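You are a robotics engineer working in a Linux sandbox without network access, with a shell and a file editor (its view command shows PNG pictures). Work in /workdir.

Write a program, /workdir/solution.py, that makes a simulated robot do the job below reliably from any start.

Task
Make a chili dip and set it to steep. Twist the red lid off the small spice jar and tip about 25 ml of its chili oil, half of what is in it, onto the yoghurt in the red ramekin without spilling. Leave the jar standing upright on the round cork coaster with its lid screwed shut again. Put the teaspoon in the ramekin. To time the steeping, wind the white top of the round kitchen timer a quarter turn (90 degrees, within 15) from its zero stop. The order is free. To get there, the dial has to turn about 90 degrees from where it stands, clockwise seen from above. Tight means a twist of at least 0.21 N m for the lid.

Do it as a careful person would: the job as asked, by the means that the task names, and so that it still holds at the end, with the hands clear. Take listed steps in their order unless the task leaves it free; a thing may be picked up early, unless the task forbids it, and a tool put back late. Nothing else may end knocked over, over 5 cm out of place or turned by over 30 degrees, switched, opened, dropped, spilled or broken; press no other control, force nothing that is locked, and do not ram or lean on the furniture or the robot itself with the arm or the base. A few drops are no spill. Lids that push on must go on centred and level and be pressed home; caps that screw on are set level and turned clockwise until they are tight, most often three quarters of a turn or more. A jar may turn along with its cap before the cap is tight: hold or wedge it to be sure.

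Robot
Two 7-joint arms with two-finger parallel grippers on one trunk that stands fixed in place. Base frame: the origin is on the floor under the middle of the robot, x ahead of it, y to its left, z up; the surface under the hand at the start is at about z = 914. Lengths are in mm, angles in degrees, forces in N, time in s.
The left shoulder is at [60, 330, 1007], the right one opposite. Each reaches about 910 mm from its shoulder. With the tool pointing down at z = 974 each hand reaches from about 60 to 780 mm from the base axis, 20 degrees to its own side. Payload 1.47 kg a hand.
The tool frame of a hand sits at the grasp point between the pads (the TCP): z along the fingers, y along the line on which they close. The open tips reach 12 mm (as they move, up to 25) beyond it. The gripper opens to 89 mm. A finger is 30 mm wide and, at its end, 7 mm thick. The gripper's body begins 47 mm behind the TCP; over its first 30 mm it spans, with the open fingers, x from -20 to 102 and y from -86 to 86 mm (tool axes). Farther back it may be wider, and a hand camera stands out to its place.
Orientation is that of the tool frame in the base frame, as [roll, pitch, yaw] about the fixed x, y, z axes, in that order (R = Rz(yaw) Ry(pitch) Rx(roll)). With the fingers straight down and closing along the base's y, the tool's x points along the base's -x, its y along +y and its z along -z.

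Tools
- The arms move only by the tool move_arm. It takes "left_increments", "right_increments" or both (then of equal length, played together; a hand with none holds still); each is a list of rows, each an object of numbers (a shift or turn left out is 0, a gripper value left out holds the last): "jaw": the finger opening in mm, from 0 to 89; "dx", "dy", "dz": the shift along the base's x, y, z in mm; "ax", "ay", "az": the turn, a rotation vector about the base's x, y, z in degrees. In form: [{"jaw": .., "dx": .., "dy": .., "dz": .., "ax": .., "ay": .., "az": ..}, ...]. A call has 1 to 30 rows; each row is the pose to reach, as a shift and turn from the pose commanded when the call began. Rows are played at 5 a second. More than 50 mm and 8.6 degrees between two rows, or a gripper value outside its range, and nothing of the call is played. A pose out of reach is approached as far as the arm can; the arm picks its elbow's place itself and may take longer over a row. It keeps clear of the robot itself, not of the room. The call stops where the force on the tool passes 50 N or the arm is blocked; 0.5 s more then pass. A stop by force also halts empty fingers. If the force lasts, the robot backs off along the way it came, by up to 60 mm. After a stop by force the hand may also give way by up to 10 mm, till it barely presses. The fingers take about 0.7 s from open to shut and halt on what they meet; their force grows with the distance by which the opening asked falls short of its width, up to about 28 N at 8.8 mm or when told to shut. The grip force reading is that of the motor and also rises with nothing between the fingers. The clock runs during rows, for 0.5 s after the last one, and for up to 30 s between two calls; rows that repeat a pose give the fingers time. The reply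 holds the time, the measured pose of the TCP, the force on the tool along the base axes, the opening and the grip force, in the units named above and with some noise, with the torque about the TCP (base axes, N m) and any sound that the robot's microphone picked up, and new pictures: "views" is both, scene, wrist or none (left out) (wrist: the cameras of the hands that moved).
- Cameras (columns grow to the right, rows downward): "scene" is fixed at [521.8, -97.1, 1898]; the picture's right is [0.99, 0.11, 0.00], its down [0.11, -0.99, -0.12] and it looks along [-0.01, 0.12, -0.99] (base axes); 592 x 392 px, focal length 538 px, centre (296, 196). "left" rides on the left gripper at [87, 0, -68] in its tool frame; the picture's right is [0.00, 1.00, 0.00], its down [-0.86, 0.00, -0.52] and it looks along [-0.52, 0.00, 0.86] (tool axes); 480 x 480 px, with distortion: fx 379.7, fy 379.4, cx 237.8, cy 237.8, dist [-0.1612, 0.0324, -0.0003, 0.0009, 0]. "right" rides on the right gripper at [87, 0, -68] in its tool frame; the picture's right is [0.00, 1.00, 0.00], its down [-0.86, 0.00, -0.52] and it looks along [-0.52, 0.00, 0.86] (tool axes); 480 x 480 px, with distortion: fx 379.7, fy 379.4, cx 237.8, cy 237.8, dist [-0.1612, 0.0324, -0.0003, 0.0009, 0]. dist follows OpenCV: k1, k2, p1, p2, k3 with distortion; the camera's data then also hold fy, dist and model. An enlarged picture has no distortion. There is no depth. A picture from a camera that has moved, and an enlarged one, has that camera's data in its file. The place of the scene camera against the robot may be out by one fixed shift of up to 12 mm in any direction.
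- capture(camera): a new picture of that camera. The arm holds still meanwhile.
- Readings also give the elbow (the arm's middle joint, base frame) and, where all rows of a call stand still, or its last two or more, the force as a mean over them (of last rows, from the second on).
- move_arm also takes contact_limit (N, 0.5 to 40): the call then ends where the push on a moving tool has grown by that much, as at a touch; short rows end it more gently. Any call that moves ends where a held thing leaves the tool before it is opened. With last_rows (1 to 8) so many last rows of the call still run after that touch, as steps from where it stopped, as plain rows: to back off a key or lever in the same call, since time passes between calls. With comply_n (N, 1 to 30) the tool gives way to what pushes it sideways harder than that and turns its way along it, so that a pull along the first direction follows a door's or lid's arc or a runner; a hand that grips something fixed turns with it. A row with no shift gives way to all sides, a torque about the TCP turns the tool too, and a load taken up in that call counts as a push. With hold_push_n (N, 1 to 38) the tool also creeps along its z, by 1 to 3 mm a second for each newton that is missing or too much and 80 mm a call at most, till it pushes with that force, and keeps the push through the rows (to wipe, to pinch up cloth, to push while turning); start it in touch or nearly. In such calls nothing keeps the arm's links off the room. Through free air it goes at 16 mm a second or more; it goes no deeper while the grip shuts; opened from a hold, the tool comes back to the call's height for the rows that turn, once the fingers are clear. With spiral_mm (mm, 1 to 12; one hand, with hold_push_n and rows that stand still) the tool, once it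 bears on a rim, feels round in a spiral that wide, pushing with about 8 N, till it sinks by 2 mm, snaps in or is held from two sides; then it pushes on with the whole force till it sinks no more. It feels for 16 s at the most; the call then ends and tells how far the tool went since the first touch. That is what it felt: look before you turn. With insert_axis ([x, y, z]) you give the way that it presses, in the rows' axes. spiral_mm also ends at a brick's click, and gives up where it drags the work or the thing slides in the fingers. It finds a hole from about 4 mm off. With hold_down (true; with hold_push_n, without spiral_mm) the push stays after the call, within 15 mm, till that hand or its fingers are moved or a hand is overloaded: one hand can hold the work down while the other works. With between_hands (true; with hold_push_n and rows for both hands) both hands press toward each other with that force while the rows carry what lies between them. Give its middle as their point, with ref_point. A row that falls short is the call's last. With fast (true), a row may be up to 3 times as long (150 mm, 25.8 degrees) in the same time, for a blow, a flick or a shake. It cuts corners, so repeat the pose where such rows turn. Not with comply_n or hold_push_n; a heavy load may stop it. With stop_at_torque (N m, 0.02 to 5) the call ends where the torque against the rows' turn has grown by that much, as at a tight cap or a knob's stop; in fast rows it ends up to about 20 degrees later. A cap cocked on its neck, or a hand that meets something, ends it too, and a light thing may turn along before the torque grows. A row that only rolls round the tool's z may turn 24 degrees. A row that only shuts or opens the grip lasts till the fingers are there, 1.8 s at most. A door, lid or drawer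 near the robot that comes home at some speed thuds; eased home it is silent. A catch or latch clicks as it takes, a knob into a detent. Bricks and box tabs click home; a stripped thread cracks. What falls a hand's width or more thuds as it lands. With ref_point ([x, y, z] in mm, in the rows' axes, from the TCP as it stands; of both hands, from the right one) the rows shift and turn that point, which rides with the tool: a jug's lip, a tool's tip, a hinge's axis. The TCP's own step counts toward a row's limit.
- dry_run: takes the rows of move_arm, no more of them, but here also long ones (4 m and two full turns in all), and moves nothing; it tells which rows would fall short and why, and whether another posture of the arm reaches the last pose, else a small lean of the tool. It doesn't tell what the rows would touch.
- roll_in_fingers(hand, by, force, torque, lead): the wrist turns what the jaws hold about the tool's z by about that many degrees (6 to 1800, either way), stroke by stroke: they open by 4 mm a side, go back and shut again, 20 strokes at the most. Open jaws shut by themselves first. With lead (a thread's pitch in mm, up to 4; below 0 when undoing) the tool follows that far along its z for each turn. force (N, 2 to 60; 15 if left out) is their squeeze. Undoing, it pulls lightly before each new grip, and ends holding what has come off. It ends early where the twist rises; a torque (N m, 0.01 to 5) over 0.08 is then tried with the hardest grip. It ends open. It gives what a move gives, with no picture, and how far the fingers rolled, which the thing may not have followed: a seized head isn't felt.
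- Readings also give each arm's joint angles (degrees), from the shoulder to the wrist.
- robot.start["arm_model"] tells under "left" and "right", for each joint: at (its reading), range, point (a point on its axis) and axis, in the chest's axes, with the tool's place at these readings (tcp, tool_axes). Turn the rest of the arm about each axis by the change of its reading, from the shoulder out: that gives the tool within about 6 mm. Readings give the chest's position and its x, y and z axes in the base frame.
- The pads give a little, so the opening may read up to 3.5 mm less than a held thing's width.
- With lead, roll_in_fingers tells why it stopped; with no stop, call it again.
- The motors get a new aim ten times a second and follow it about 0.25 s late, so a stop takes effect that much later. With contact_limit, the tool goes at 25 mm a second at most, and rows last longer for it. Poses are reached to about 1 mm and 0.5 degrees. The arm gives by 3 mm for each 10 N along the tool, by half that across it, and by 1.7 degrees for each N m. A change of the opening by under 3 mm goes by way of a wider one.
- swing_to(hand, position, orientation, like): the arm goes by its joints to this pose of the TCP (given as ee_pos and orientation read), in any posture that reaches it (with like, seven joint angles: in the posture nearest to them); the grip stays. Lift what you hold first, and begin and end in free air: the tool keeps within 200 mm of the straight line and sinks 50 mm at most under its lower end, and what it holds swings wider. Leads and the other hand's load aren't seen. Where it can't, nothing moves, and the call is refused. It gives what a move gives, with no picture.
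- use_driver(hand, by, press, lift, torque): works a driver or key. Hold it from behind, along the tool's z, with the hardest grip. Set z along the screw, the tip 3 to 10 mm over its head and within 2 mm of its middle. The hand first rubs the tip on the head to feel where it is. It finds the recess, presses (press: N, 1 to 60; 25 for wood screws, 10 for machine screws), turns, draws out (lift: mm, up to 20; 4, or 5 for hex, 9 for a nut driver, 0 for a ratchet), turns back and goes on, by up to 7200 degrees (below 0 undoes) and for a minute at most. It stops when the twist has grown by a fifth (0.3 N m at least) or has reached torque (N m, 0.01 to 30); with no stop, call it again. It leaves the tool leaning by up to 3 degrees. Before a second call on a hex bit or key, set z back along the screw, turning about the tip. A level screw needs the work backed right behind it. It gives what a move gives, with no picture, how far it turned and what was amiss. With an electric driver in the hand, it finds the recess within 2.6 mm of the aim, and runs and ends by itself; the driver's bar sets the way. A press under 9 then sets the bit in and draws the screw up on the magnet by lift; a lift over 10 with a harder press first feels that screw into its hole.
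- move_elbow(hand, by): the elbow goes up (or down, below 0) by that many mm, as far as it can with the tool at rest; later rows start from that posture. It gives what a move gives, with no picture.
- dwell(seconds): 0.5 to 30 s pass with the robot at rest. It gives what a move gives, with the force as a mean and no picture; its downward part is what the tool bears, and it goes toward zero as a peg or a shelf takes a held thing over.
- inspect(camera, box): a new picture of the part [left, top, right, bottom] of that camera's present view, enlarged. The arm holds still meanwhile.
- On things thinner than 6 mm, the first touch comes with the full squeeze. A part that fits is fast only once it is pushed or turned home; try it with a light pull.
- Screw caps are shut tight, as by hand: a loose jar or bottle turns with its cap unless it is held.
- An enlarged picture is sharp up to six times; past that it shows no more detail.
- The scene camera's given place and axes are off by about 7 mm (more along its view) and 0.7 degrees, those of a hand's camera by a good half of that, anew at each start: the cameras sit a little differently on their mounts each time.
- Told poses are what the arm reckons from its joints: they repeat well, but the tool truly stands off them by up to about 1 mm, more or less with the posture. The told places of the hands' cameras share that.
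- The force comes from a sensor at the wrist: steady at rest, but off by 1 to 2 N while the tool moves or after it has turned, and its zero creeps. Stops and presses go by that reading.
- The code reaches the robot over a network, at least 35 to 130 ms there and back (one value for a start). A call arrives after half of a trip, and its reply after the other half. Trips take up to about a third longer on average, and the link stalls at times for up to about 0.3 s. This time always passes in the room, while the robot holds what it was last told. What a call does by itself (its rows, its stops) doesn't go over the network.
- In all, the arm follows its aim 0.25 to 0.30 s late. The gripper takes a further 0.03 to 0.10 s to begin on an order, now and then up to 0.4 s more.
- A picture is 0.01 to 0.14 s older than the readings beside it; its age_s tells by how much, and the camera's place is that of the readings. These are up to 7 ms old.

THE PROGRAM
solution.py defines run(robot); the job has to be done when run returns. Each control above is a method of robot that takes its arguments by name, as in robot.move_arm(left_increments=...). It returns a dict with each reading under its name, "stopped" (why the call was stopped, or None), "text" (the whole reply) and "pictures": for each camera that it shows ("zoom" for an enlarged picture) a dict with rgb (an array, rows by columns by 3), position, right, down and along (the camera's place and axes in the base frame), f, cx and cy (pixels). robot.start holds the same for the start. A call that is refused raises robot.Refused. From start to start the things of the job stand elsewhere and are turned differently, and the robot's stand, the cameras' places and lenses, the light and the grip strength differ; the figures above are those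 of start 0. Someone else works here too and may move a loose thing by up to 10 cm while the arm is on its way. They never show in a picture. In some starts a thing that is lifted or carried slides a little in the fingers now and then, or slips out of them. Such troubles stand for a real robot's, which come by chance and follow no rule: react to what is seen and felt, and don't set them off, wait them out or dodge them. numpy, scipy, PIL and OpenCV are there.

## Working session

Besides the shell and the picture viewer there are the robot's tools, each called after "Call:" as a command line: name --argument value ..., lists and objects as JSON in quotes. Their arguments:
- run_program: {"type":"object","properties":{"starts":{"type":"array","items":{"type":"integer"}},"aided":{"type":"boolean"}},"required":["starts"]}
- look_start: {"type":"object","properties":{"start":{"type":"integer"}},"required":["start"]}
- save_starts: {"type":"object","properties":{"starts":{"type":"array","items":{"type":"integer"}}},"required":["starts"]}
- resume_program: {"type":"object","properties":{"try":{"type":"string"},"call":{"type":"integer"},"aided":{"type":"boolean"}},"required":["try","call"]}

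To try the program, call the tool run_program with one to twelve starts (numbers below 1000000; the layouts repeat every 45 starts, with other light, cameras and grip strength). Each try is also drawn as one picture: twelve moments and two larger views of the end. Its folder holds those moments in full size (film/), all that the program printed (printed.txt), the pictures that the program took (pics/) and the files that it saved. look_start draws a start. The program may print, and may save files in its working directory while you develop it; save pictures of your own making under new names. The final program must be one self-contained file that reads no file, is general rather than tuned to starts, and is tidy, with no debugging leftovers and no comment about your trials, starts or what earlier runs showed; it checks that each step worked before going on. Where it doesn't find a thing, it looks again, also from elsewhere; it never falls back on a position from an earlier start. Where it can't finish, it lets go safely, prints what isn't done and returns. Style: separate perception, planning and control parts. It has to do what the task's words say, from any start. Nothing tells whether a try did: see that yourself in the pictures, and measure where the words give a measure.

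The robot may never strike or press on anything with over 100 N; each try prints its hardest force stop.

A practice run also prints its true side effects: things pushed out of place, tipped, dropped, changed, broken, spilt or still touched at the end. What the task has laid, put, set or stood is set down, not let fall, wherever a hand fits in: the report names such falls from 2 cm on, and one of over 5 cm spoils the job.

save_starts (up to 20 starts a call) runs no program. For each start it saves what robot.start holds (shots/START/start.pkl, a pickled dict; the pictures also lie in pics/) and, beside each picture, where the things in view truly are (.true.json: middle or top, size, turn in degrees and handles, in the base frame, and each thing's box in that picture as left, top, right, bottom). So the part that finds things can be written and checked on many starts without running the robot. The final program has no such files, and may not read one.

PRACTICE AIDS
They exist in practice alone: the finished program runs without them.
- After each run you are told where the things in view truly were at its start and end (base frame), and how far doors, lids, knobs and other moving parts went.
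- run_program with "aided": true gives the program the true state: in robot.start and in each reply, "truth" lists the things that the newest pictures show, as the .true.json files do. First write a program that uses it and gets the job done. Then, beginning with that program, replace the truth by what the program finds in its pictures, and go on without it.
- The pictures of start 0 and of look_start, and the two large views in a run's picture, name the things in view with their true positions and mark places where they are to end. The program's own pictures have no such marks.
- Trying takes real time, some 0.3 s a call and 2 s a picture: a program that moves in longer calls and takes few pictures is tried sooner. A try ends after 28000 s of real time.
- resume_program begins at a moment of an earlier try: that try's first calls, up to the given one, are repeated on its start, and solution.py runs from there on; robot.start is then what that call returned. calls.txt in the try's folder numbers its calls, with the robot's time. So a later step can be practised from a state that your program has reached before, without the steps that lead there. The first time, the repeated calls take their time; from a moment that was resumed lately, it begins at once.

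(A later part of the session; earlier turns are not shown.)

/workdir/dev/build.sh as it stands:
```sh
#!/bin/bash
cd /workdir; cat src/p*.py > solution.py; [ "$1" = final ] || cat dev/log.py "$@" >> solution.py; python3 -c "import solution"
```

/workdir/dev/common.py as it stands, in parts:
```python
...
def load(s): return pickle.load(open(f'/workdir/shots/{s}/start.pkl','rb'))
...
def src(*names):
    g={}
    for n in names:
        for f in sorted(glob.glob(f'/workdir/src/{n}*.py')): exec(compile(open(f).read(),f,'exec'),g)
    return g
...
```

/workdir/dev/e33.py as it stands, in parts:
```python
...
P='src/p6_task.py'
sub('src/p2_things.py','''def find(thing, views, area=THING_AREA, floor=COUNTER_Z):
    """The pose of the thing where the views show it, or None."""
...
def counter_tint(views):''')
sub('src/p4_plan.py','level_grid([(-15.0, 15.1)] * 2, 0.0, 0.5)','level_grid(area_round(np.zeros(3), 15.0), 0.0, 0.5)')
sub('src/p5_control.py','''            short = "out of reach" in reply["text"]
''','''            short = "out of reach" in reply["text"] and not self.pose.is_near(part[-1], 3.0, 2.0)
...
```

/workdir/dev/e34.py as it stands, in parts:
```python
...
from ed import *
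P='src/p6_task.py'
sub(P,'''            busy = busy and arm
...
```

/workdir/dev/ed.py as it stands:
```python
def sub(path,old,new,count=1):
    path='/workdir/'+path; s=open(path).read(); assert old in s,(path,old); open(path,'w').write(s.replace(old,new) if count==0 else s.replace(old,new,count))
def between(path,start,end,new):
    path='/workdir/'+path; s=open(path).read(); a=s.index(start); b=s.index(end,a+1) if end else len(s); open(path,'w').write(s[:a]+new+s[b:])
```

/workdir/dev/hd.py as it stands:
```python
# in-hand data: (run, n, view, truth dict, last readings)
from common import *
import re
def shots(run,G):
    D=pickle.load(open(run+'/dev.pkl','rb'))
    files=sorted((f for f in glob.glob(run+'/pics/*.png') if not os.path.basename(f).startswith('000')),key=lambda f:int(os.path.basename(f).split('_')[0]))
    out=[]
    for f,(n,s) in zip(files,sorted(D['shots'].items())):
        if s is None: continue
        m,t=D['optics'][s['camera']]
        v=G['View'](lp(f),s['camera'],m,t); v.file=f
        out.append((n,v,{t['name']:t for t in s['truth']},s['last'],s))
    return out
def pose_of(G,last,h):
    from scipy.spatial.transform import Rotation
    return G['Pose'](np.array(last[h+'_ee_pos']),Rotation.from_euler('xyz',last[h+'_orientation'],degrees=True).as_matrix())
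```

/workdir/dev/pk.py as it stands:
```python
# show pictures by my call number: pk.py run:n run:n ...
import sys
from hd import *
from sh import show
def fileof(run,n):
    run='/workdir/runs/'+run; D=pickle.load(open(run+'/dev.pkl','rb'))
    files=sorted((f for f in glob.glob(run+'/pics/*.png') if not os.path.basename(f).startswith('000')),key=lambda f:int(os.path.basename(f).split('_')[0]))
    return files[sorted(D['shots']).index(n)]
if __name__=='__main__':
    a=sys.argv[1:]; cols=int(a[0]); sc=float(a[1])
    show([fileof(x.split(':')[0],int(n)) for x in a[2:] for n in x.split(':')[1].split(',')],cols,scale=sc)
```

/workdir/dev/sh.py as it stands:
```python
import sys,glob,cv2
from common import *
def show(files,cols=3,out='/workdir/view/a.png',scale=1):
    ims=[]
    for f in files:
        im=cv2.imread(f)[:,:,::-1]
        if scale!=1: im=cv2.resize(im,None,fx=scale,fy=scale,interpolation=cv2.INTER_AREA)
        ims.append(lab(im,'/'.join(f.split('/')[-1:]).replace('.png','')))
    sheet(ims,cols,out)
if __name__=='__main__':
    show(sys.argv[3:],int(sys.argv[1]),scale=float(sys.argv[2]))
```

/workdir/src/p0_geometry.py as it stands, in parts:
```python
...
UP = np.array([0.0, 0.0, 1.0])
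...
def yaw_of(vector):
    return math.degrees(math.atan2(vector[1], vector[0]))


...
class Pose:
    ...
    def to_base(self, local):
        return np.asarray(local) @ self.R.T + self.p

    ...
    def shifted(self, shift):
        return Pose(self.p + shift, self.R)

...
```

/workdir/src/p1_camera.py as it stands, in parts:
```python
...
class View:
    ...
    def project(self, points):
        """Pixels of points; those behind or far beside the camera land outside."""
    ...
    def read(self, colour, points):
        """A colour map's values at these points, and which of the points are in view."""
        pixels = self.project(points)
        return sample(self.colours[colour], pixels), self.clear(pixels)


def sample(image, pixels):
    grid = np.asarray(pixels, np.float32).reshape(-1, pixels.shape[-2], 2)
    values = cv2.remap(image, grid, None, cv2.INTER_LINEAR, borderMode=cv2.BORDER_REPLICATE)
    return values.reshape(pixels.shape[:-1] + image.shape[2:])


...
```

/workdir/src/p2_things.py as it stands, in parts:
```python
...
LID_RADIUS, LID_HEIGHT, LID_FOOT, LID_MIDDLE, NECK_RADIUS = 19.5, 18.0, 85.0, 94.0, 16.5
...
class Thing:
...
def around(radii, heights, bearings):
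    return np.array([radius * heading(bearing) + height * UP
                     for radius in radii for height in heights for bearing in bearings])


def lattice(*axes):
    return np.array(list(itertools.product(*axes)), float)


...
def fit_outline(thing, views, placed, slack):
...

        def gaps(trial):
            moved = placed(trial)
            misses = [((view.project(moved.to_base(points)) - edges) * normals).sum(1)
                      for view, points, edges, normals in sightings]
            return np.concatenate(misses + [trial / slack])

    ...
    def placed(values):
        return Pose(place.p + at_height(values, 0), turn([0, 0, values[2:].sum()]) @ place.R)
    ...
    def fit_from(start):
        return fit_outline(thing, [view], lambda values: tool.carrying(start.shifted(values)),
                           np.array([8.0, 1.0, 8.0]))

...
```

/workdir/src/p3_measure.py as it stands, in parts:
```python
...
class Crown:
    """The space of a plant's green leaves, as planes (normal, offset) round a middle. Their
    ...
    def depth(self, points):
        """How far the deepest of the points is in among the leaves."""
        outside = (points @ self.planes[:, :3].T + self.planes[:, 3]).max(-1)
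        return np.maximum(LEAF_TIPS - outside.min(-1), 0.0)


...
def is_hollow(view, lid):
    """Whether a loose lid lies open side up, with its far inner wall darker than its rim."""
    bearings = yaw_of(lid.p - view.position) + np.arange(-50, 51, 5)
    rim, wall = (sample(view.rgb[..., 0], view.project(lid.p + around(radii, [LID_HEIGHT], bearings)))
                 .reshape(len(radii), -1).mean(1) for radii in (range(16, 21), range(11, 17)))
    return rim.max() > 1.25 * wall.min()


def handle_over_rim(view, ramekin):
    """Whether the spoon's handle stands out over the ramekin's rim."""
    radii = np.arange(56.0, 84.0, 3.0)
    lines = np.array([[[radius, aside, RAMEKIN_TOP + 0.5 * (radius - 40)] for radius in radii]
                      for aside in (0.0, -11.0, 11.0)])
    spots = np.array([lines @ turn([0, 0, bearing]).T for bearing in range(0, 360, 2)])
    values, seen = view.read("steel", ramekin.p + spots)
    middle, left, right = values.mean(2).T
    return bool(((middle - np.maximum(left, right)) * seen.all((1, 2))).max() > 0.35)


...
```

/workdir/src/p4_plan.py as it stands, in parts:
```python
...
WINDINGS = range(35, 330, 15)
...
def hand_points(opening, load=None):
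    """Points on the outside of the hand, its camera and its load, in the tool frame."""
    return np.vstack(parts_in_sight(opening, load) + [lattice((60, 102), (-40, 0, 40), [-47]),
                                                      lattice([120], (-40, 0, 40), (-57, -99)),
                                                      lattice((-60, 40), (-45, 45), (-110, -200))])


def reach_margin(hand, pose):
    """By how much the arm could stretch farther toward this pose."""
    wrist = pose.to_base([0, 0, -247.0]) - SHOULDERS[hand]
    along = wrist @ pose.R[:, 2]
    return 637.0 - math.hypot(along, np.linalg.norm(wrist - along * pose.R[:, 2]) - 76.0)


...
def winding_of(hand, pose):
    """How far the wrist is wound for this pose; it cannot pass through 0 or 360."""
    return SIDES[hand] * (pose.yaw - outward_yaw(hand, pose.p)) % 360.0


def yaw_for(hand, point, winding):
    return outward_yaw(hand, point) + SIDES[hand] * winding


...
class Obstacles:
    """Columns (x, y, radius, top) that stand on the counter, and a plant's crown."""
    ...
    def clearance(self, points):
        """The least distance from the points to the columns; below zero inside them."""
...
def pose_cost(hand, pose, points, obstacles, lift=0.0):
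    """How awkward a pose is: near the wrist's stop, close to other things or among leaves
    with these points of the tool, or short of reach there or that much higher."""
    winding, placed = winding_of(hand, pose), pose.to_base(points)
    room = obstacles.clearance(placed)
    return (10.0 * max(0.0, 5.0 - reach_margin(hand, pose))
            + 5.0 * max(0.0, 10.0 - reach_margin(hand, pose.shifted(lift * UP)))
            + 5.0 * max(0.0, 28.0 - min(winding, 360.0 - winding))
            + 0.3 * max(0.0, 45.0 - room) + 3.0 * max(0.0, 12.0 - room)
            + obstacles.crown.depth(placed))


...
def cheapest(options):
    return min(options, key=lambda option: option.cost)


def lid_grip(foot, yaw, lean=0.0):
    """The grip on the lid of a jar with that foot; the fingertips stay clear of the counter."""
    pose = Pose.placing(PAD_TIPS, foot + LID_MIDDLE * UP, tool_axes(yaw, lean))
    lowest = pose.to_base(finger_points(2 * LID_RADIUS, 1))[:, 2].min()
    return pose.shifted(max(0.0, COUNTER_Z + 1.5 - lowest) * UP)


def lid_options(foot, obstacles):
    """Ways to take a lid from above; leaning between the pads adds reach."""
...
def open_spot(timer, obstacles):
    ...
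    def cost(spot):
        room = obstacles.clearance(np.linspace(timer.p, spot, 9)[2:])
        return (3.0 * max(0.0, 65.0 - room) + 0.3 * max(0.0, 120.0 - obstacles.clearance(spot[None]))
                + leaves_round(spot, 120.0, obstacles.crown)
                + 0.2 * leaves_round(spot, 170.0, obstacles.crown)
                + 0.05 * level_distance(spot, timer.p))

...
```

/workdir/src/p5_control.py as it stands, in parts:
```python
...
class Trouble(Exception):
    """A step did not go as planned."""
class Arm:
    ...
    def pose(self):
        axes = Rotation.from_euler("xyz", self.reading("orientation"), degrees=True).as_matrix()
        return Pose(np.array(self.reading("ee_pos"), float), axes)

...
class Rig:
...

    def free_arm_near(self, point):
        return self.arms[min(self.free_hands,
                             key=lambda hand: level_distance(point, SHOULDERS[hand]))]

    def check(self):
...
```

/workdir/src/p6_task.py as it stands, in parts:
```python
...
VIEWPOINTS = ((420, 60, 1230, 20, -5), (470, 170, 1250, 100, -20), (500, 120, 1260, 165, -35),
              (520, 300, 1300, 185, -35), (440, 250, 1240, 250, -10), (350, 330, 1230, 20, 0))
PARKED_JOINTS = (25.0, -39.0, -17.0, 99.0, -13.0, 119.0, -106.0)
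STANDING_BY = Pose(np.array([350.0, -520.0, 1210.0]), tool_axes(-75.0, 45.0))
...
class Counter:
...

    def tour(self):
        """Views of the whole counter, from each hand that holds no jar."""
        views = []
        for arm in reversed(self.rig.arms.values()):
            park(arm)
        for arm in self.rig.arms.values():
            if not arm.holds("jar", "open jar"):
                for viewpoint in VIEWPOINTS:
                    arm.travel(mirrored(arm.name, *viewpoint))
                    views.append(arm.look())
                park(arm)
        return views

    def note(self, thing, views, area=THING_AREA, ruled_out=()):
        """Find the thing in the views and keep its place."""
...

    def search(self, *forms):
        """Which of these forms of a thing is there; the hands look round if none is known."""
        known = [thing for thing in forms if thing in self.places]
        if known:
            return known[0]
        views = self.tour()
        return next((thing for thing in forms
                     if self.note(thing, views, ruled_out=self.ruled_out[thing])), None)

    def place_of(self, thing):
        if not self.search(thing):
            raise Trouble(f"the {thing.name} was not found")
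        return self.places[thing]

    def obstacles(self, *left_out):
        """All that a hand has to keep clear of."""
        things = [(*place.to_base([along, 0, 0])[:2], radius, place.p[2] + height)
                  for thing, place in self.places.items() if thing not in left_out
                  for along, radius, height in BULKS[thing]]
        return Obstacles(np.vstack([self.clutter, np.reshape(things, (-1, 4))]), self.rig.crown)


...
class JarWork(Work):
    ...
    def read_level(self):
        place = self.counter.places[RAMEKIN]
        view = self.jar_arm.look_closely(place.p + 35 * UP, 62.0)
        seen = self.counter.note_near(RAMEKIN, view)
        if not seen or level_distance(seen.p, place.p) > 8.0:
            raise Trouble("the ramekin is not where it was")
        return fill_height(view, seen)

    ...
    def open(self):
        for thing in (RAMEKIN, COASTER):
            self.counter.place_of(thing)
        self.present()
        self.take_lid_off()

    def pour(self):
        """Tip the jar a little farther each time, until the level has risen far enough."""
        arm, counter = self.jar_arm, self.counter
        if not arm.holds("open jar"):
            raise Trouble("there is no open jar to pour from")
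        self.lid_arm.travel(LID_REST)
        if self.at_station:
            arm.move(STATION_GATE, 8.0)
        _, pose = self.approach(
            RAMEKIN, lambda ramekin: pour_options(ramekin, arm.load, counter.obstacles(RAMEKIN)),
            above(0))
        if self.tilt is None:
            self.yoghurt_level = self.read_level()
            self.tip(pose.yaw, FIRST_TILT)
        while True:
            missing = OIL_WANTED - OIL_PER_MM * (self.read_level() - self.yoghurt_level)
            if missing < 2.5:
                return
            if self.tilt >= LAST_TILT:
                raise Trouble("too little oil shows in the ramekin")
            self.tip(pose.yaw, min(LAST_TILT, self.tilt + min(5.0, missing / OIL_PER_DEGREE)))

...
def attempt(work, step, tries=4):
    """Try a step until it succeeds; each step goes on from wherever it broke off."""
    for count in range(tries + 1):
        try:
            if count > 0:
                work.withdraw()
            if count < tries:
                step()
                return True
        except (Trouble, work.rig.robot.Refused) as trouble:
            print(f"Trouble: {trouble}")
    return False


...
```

```bash
cd /workdir && cat > dev/lv.py <<'EOF'
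import sys,glob,re,collections
for pat in sys.argv[1:]:
  for d in sorted(glob.glob(f'/workdir/runs/{pat}*'),key=lambda d:int(d.split('start')[1])):
    try: L=open(d+'/log.txt').read().split('\n')
    except: continue
    step=''; R=collections.OrderedDict()
    for l in L:
        if l.startswith('> ') and l[2:].split('(')[0] in ('tour','open','pour','shut','stand_on_coaster','put_in_ramekin','wind','put_back','turn_dial','read_dial'): step=l[2:].split('(')[0]
        r=R.setdefault(step,[0,0,0,0])
        if 'in leaves' in l: r[0]=max(r[0],float(l.split()[-1]))
        elif l.startswith('      leaves'): r[1]=max(r[1],abs(float(l.split()[-1])))
        elif 'VASE' in l: r[2]=max(r[2],float(l.split()[-1]))
        elif 'MOVED round' in l: r[3]+=1
    o=[f'{k[:8]} d{v[0]:.0f} l{v[1]:.0f}'+(f' V{v[2]:.0f}/{v[3]}' if v[2] or v[3] else '') for k,v in R.items() if v[0]>12 or v[2] or v[3]]
    if o: print(d.split('/')[-1],' | '.join(o))
EOF
python3 dev/lv.py 02 03; ls runs | sed 's/.*start//' | sort -n | uniq -c | awk '{printf "%s:%s ",$2,$1}'
```

```text
022_start3 wind d40 l10 | put_back d38 l7
024_start9 wind d43 l17 | put_back d38 l13 V2/0
024_start11 wind d21 l0
029_start14 tour d20 l0
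022_start16 stand_on d19 l0
024_start18 wind d43 l4 | put_back d38 l0
024_start25 wind d59 l6 | put_back d41 l0
024_start26 stand_on d29 l0
024_start30 open d41 l0
023_start32 stand_on d22 l0 | wind d25 l0 | put_back d23 l42 V6/2
024_start35 wind d44 l61
024_start36 stand_on d20 l0 | wind d58 l38 V9/2 | put_back d42 l32 V15/1
023_start37 wind d41 l13 | put_back d38 l0
024_start38 stand_on d15 l15
023_start39 wind d51 l0 | put_back d38 l0
022_start39 wind d58 l0 | put_back d38 l0
022_start43 turn_dia d26 l0
034_start0 tour d24 l0
031_start5 stand_on d21 l0
030_start5 stand_on d21 l0
031_start9 wind d45 l32 V5/2 | put_back d38 l0
031_start10 stand_on d20 l11
031_start12 stand_on d15 l0
030_start14 tour d19 l0
031_start35 wind d41 l12 V3/2 | put_back d24 l8
034_start38 tour d45 l16 V0/1 | stand_on d40 l38 V4/2
031_start43 turn_dia d23 l0
0:11 1:3 3:5 4:2 5:3 6:2 7:2 8:1 9:6 10:3 11:2 12:3 13:4 14:4 15:3 16:2 17:2 18:1 19:2 20:3 21:1 23:1 24:1 25:2 26:1 27:1 30:1 31:1 32:1 35:2 36:1 37:1 38:2 39:4 41:4 43:7 
```

```bash
cd /workdir/dev && cat > t34.py <<'EOF'
from hd import *
G=src('p0','p1','p2','p3','p4'); globals().update({k:v for k,v in G.items() if not k.startswith('__')})
for run,c in (('034_start38',(732,156)),('024_start38',(732,156)),('033_start16',(702,157)),('024_start26',None)):
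    D=pickle.load(open(f'/workdir/runs/{run}/dev.pkl','rb')); cr=Crown(*D['crown'])
    if c is None:
        c=[t['centre'][:2] for s in D['shots'].values() if s for t in s['truth'] if t['name']=='coaster'][0]
    ob=Obstacles(D['clutter'],cr); foot=np.array([*c,920.])
    print(run,c,cr.middle)
    rows=[]
    for w in WINDINGS:
        for lean in range(40,-48,-8):
            p=lid_grip(foot,yaw_for('left',foot,w),lean); m=min(reach_margin('left',p),reach_margin('left',p.shifted(25*UP))-5)
            if m>=5: rows.append((round(cr.depth(p.to_base(hand_points(47.)))),round(cr.depth(p.to_base(hand_points(75.)))),w,lean,round(m),round(pose_cost('left',p,hand_points(75.),ob,25.))))
    print(sorted(rows)[:7]); o=cheapest(lid_options(foot,ob)); print(' chosen',o.cost,winding_of('left',o.pose),o.pose.swing)
EOF
python3 t34.py; python3 pk.py 3 1 034_start38:260,271,275
```

```text
034_start38 (732, 156) [ 663.19548872  334.07894737 1044.        ]
[(9, 17, 65, 40, 25, 46), (9, 17, 245, -40, 25, 46), (10, 18, 65, 32, 11, 42), (10, 18, 245, -32, 11, 42), (13, 25, 50, 40, 65, 56), (13, 25, 230, -40, 65, 56), (15, 27, 50, 32, 43, 43)]
 chosen 53.83226364987527 169.94039035348544 [-4.89295248e-16  1.60000000e+01  0.00000000e+00]
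024_start38 (732, 156) [ 666.17590822  334.24474187 1044.        ]
[(9, 17, 65, 40, 25, 17), (9, 17, 245, -40, 25, 17), (10, 18, 65, 32, 11, 18), (11, 18, 245, -32, 11, 18), (13, 25, 50, 40, 65, 25), (13, 25, 230, -40, 65, 25), (15, 27, 50, 32, 43, 27)]
 chosen 37.06818097745832 245.59748903963396 [-6.61903914e-15  3.20000000e+01  0.00000000e+00]
033_start16 (702, 157) [ 674.83146067  336.1423221  1044.        ]
[(9, 14, 80, 40, 7, 14), (9, 14, 260, -40, 7, 14), (12, 20, 65, 40, 51, 20), (12, 20, 245, -40, 51, 20), (13, 21, 65, 32, 37, 21), (13, 22, 65, 24, 22, 22), (14, 24, 65, 16, 6, 24)]
 chosen 37.2883176537302 260.8202407317817 [-6.67623798e-15  4.00000000e+01  0.00000000e+00]
024_start26 [588.0, 260.0] [ 670.15779093  434.1025641  1044.        ]
[(19, 20, 110, 8, 77, 20), (19, 22, 95, 8, 86, 22), (20, 16, 110, 40, 36, 16), (20, 17, 290, -40, 36, 17), (21, 17, 110, 32, 45, 17), (21, 18, 110, 24, 54, 18), (21, 19, 110, 16, 65, 19)]
 chosen 26.593310293430655 95.0 [0. 0. 0.]
```

View /workdir/view/a.png

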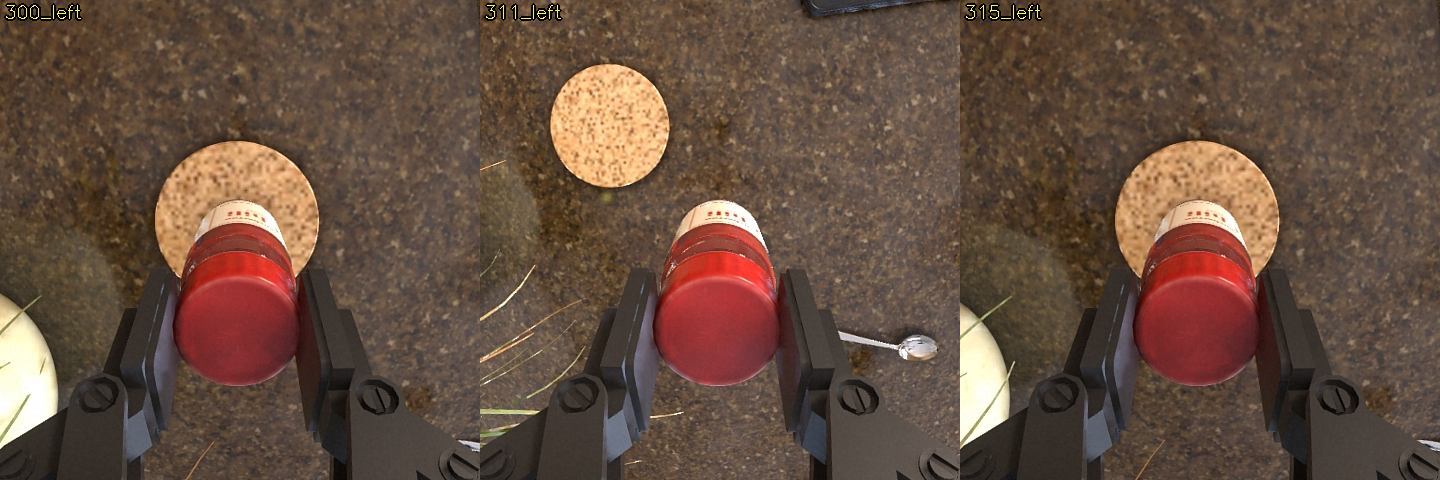

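```bash
cd /workdir && cat > dev/e35.py <<'EOF'
import sys; sys.path.insert(0,'/workdir/dev')
from ed import *
P='src/p6_task.py'
sub('src/p4_plan.py','''    room = obstacles.clearance(placed)
''','''    room, leaves = obstacles.clearance(placed), obstacles.crown.depth(placed)
''')
sub('src/p4_plan.py','''            + obstacles.crown.depth(placed))''','''            + leaves + max(0.0, leaves - 20.0))''')
sub(P,'''PARKED_JOINTS =''','''TOUR_SHIFTS = ((0, 0, 0, 0, 0), (-45, -55, 15, 15, 0))
PARKED_JOINTS =''')
sub(P,'''    def tour(self):''','''    def tour(self, shift=TOUR_SHIFTS[0]):''')
sub(P,'''                for viewpoint in VIEWPOINTS:''','''                for viewpoint in np.add(VIEWPOINTS, shift):''')
between(P,'    def search(self, *forms):','    def place_of(','''    def search(self, *forms):
        """Which of these forms of a thing is there. If none is known, the hands look over the
        counter, and if need be once more from other places."""
        found = next((thing for thing in forms if thing in self.places), None)
        for shift in TOUR_SHIFTS:
            if found is None:
                views = self.tour(shift)
                found = next((thing for thing in forms
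                              if self.note(thing, views, ruled_out=self.ruled_out[thing])), None)
        return found

''')
sub('src/p5_control.py','''    def free_arm_near(self, point):
''','''    def free_arm_near(self, point):
        if not self.free_hands:
            raise Trouble("no hand is free")
''')
sub('src/p2_things.py','gaps(trial)','gaps(guess)'); sub('src/p2_things.py','placed(trial)','placed(guess)'); sub('src/p2_things.py','[trial / slack]','[guess / slack]')
EOF
python3 dev/e35.py; dev/build.sh final; awk 'length>100{print FILENAME":"FNR": "length": "$0}' src/*.py; python3 -m pyflakes solution.py 2>&1 | head; python3 - <<'EOF'
import ast,re
s=open('/workdir/solution.py').read(); t=ast.parse(s)
names=set()
for n in ast.walk(t):
    if isinstance(n,(ast.FunctionDef,ast.ClassDef)): names.add(n.name)
for n in t.body:
    if isinstance(n,ast.Assign):
        for x in ast.walk(n.targets[0]):
            if isinstance(x,ast.Name): names.add(x.id)
print([n for n in names if len(re.findall(r'\b'+n+r'\b',s))<2])
EOF
```

```text
src/p2_things.py:244: 101:     pose, agreed = max((fit_from(held.shifted(slide)) for slide in lattice((0, -7, 7), [0], (0, 7))),
src/p3_measure.py:83: 102:     rim, wall = (sample(view.rgb[..., 0], view.project(lid.p + around(radii, [LID_HEIGHT], bearings)))
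src/p4_plan.py:422: 101:         return (3.0 * max(0.0, 65.0 - room) + 0.3 * max(0.0, 120.0 - obstacles.clearance(spot[None]))
python3.13: No module named pyflakes
[]
```

```bash
cd /workdir && cat > dev/e36.py <<'EOF'
import sys; sys.path.insert(0,'/workdir/dev')
from ed import *
P='src/p6_task.py'
sub('src/p2_things.py','''    pose, agreed = max((fit_from(held.shifted(slide)) for slide in lattice((0, -7, 7), [0], (0, 7))),
                       key=lambda fit: fit[1])
''','''    fits = [fit_from(held.shifted(slide)) for slide in lattice((0, -7, 7), [0], (0, 7))]
    pose, agreed = max(fits, key=lambda fit: fit[1])
''')
between('src/p3_measure.py','    bearings = yaw_of(lid.p - view.position) + np.arange(-50, 51, 5)','\n\ndef handle_over_rim','''    def brightness(radii):
        pixels = view.project(lid.p + around(radii, [LID_HEIGHT], bearings))
        return sample(view.rgb[..., 0], pixels).reshape(len(radii), -1).mean(1)

    bearings = yaw_of(lid.p - view.position) + np.arange(-50, 51, 5)
    return brightness(range(16, 21)).max() > 1.25 * brightness(range(11, 17)).min()
''')
sub('src/p4_plan.py','''        room = obstacles.clearance(np.linspace(timer.p, spot, 9)[2:])
        return (3.0 * max(0.0, 65.0 - room) + 0.3 * max(0.0, 120.0 - obstacles.clearance(spot[None]))
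''','''        way = np.linspace(timer.p, spot, 9)[2:]
        return (3.0 * max(0.0, 65.0 - obstacles.clearance(way))
                + 0.3 * max(0.0, 120.0 - obstacles.clearance(way[-1:]))
''')
sub(P,'''        if self.tilt is None:
            self.yoghurt_level = self.read_level()
            self.tip''','''        if self.yoghurt_level is None:
            self.yoghurt_level = self.read_level()
        if self.tilt is None:
            self.tip''')
sub(P,'except (Trouble, work.rig.robot.Refused) as trouble:','except (Trouble, ValueError, work.rig.robot.Refused) as trouble:')
EOF
python3 dev/e36.py; dev/build.sh; rm -f log.txt; awk 'length>100{print FILENAME":"FNR": "length": "$0}' src/*.py
```

```text
(no output)
```

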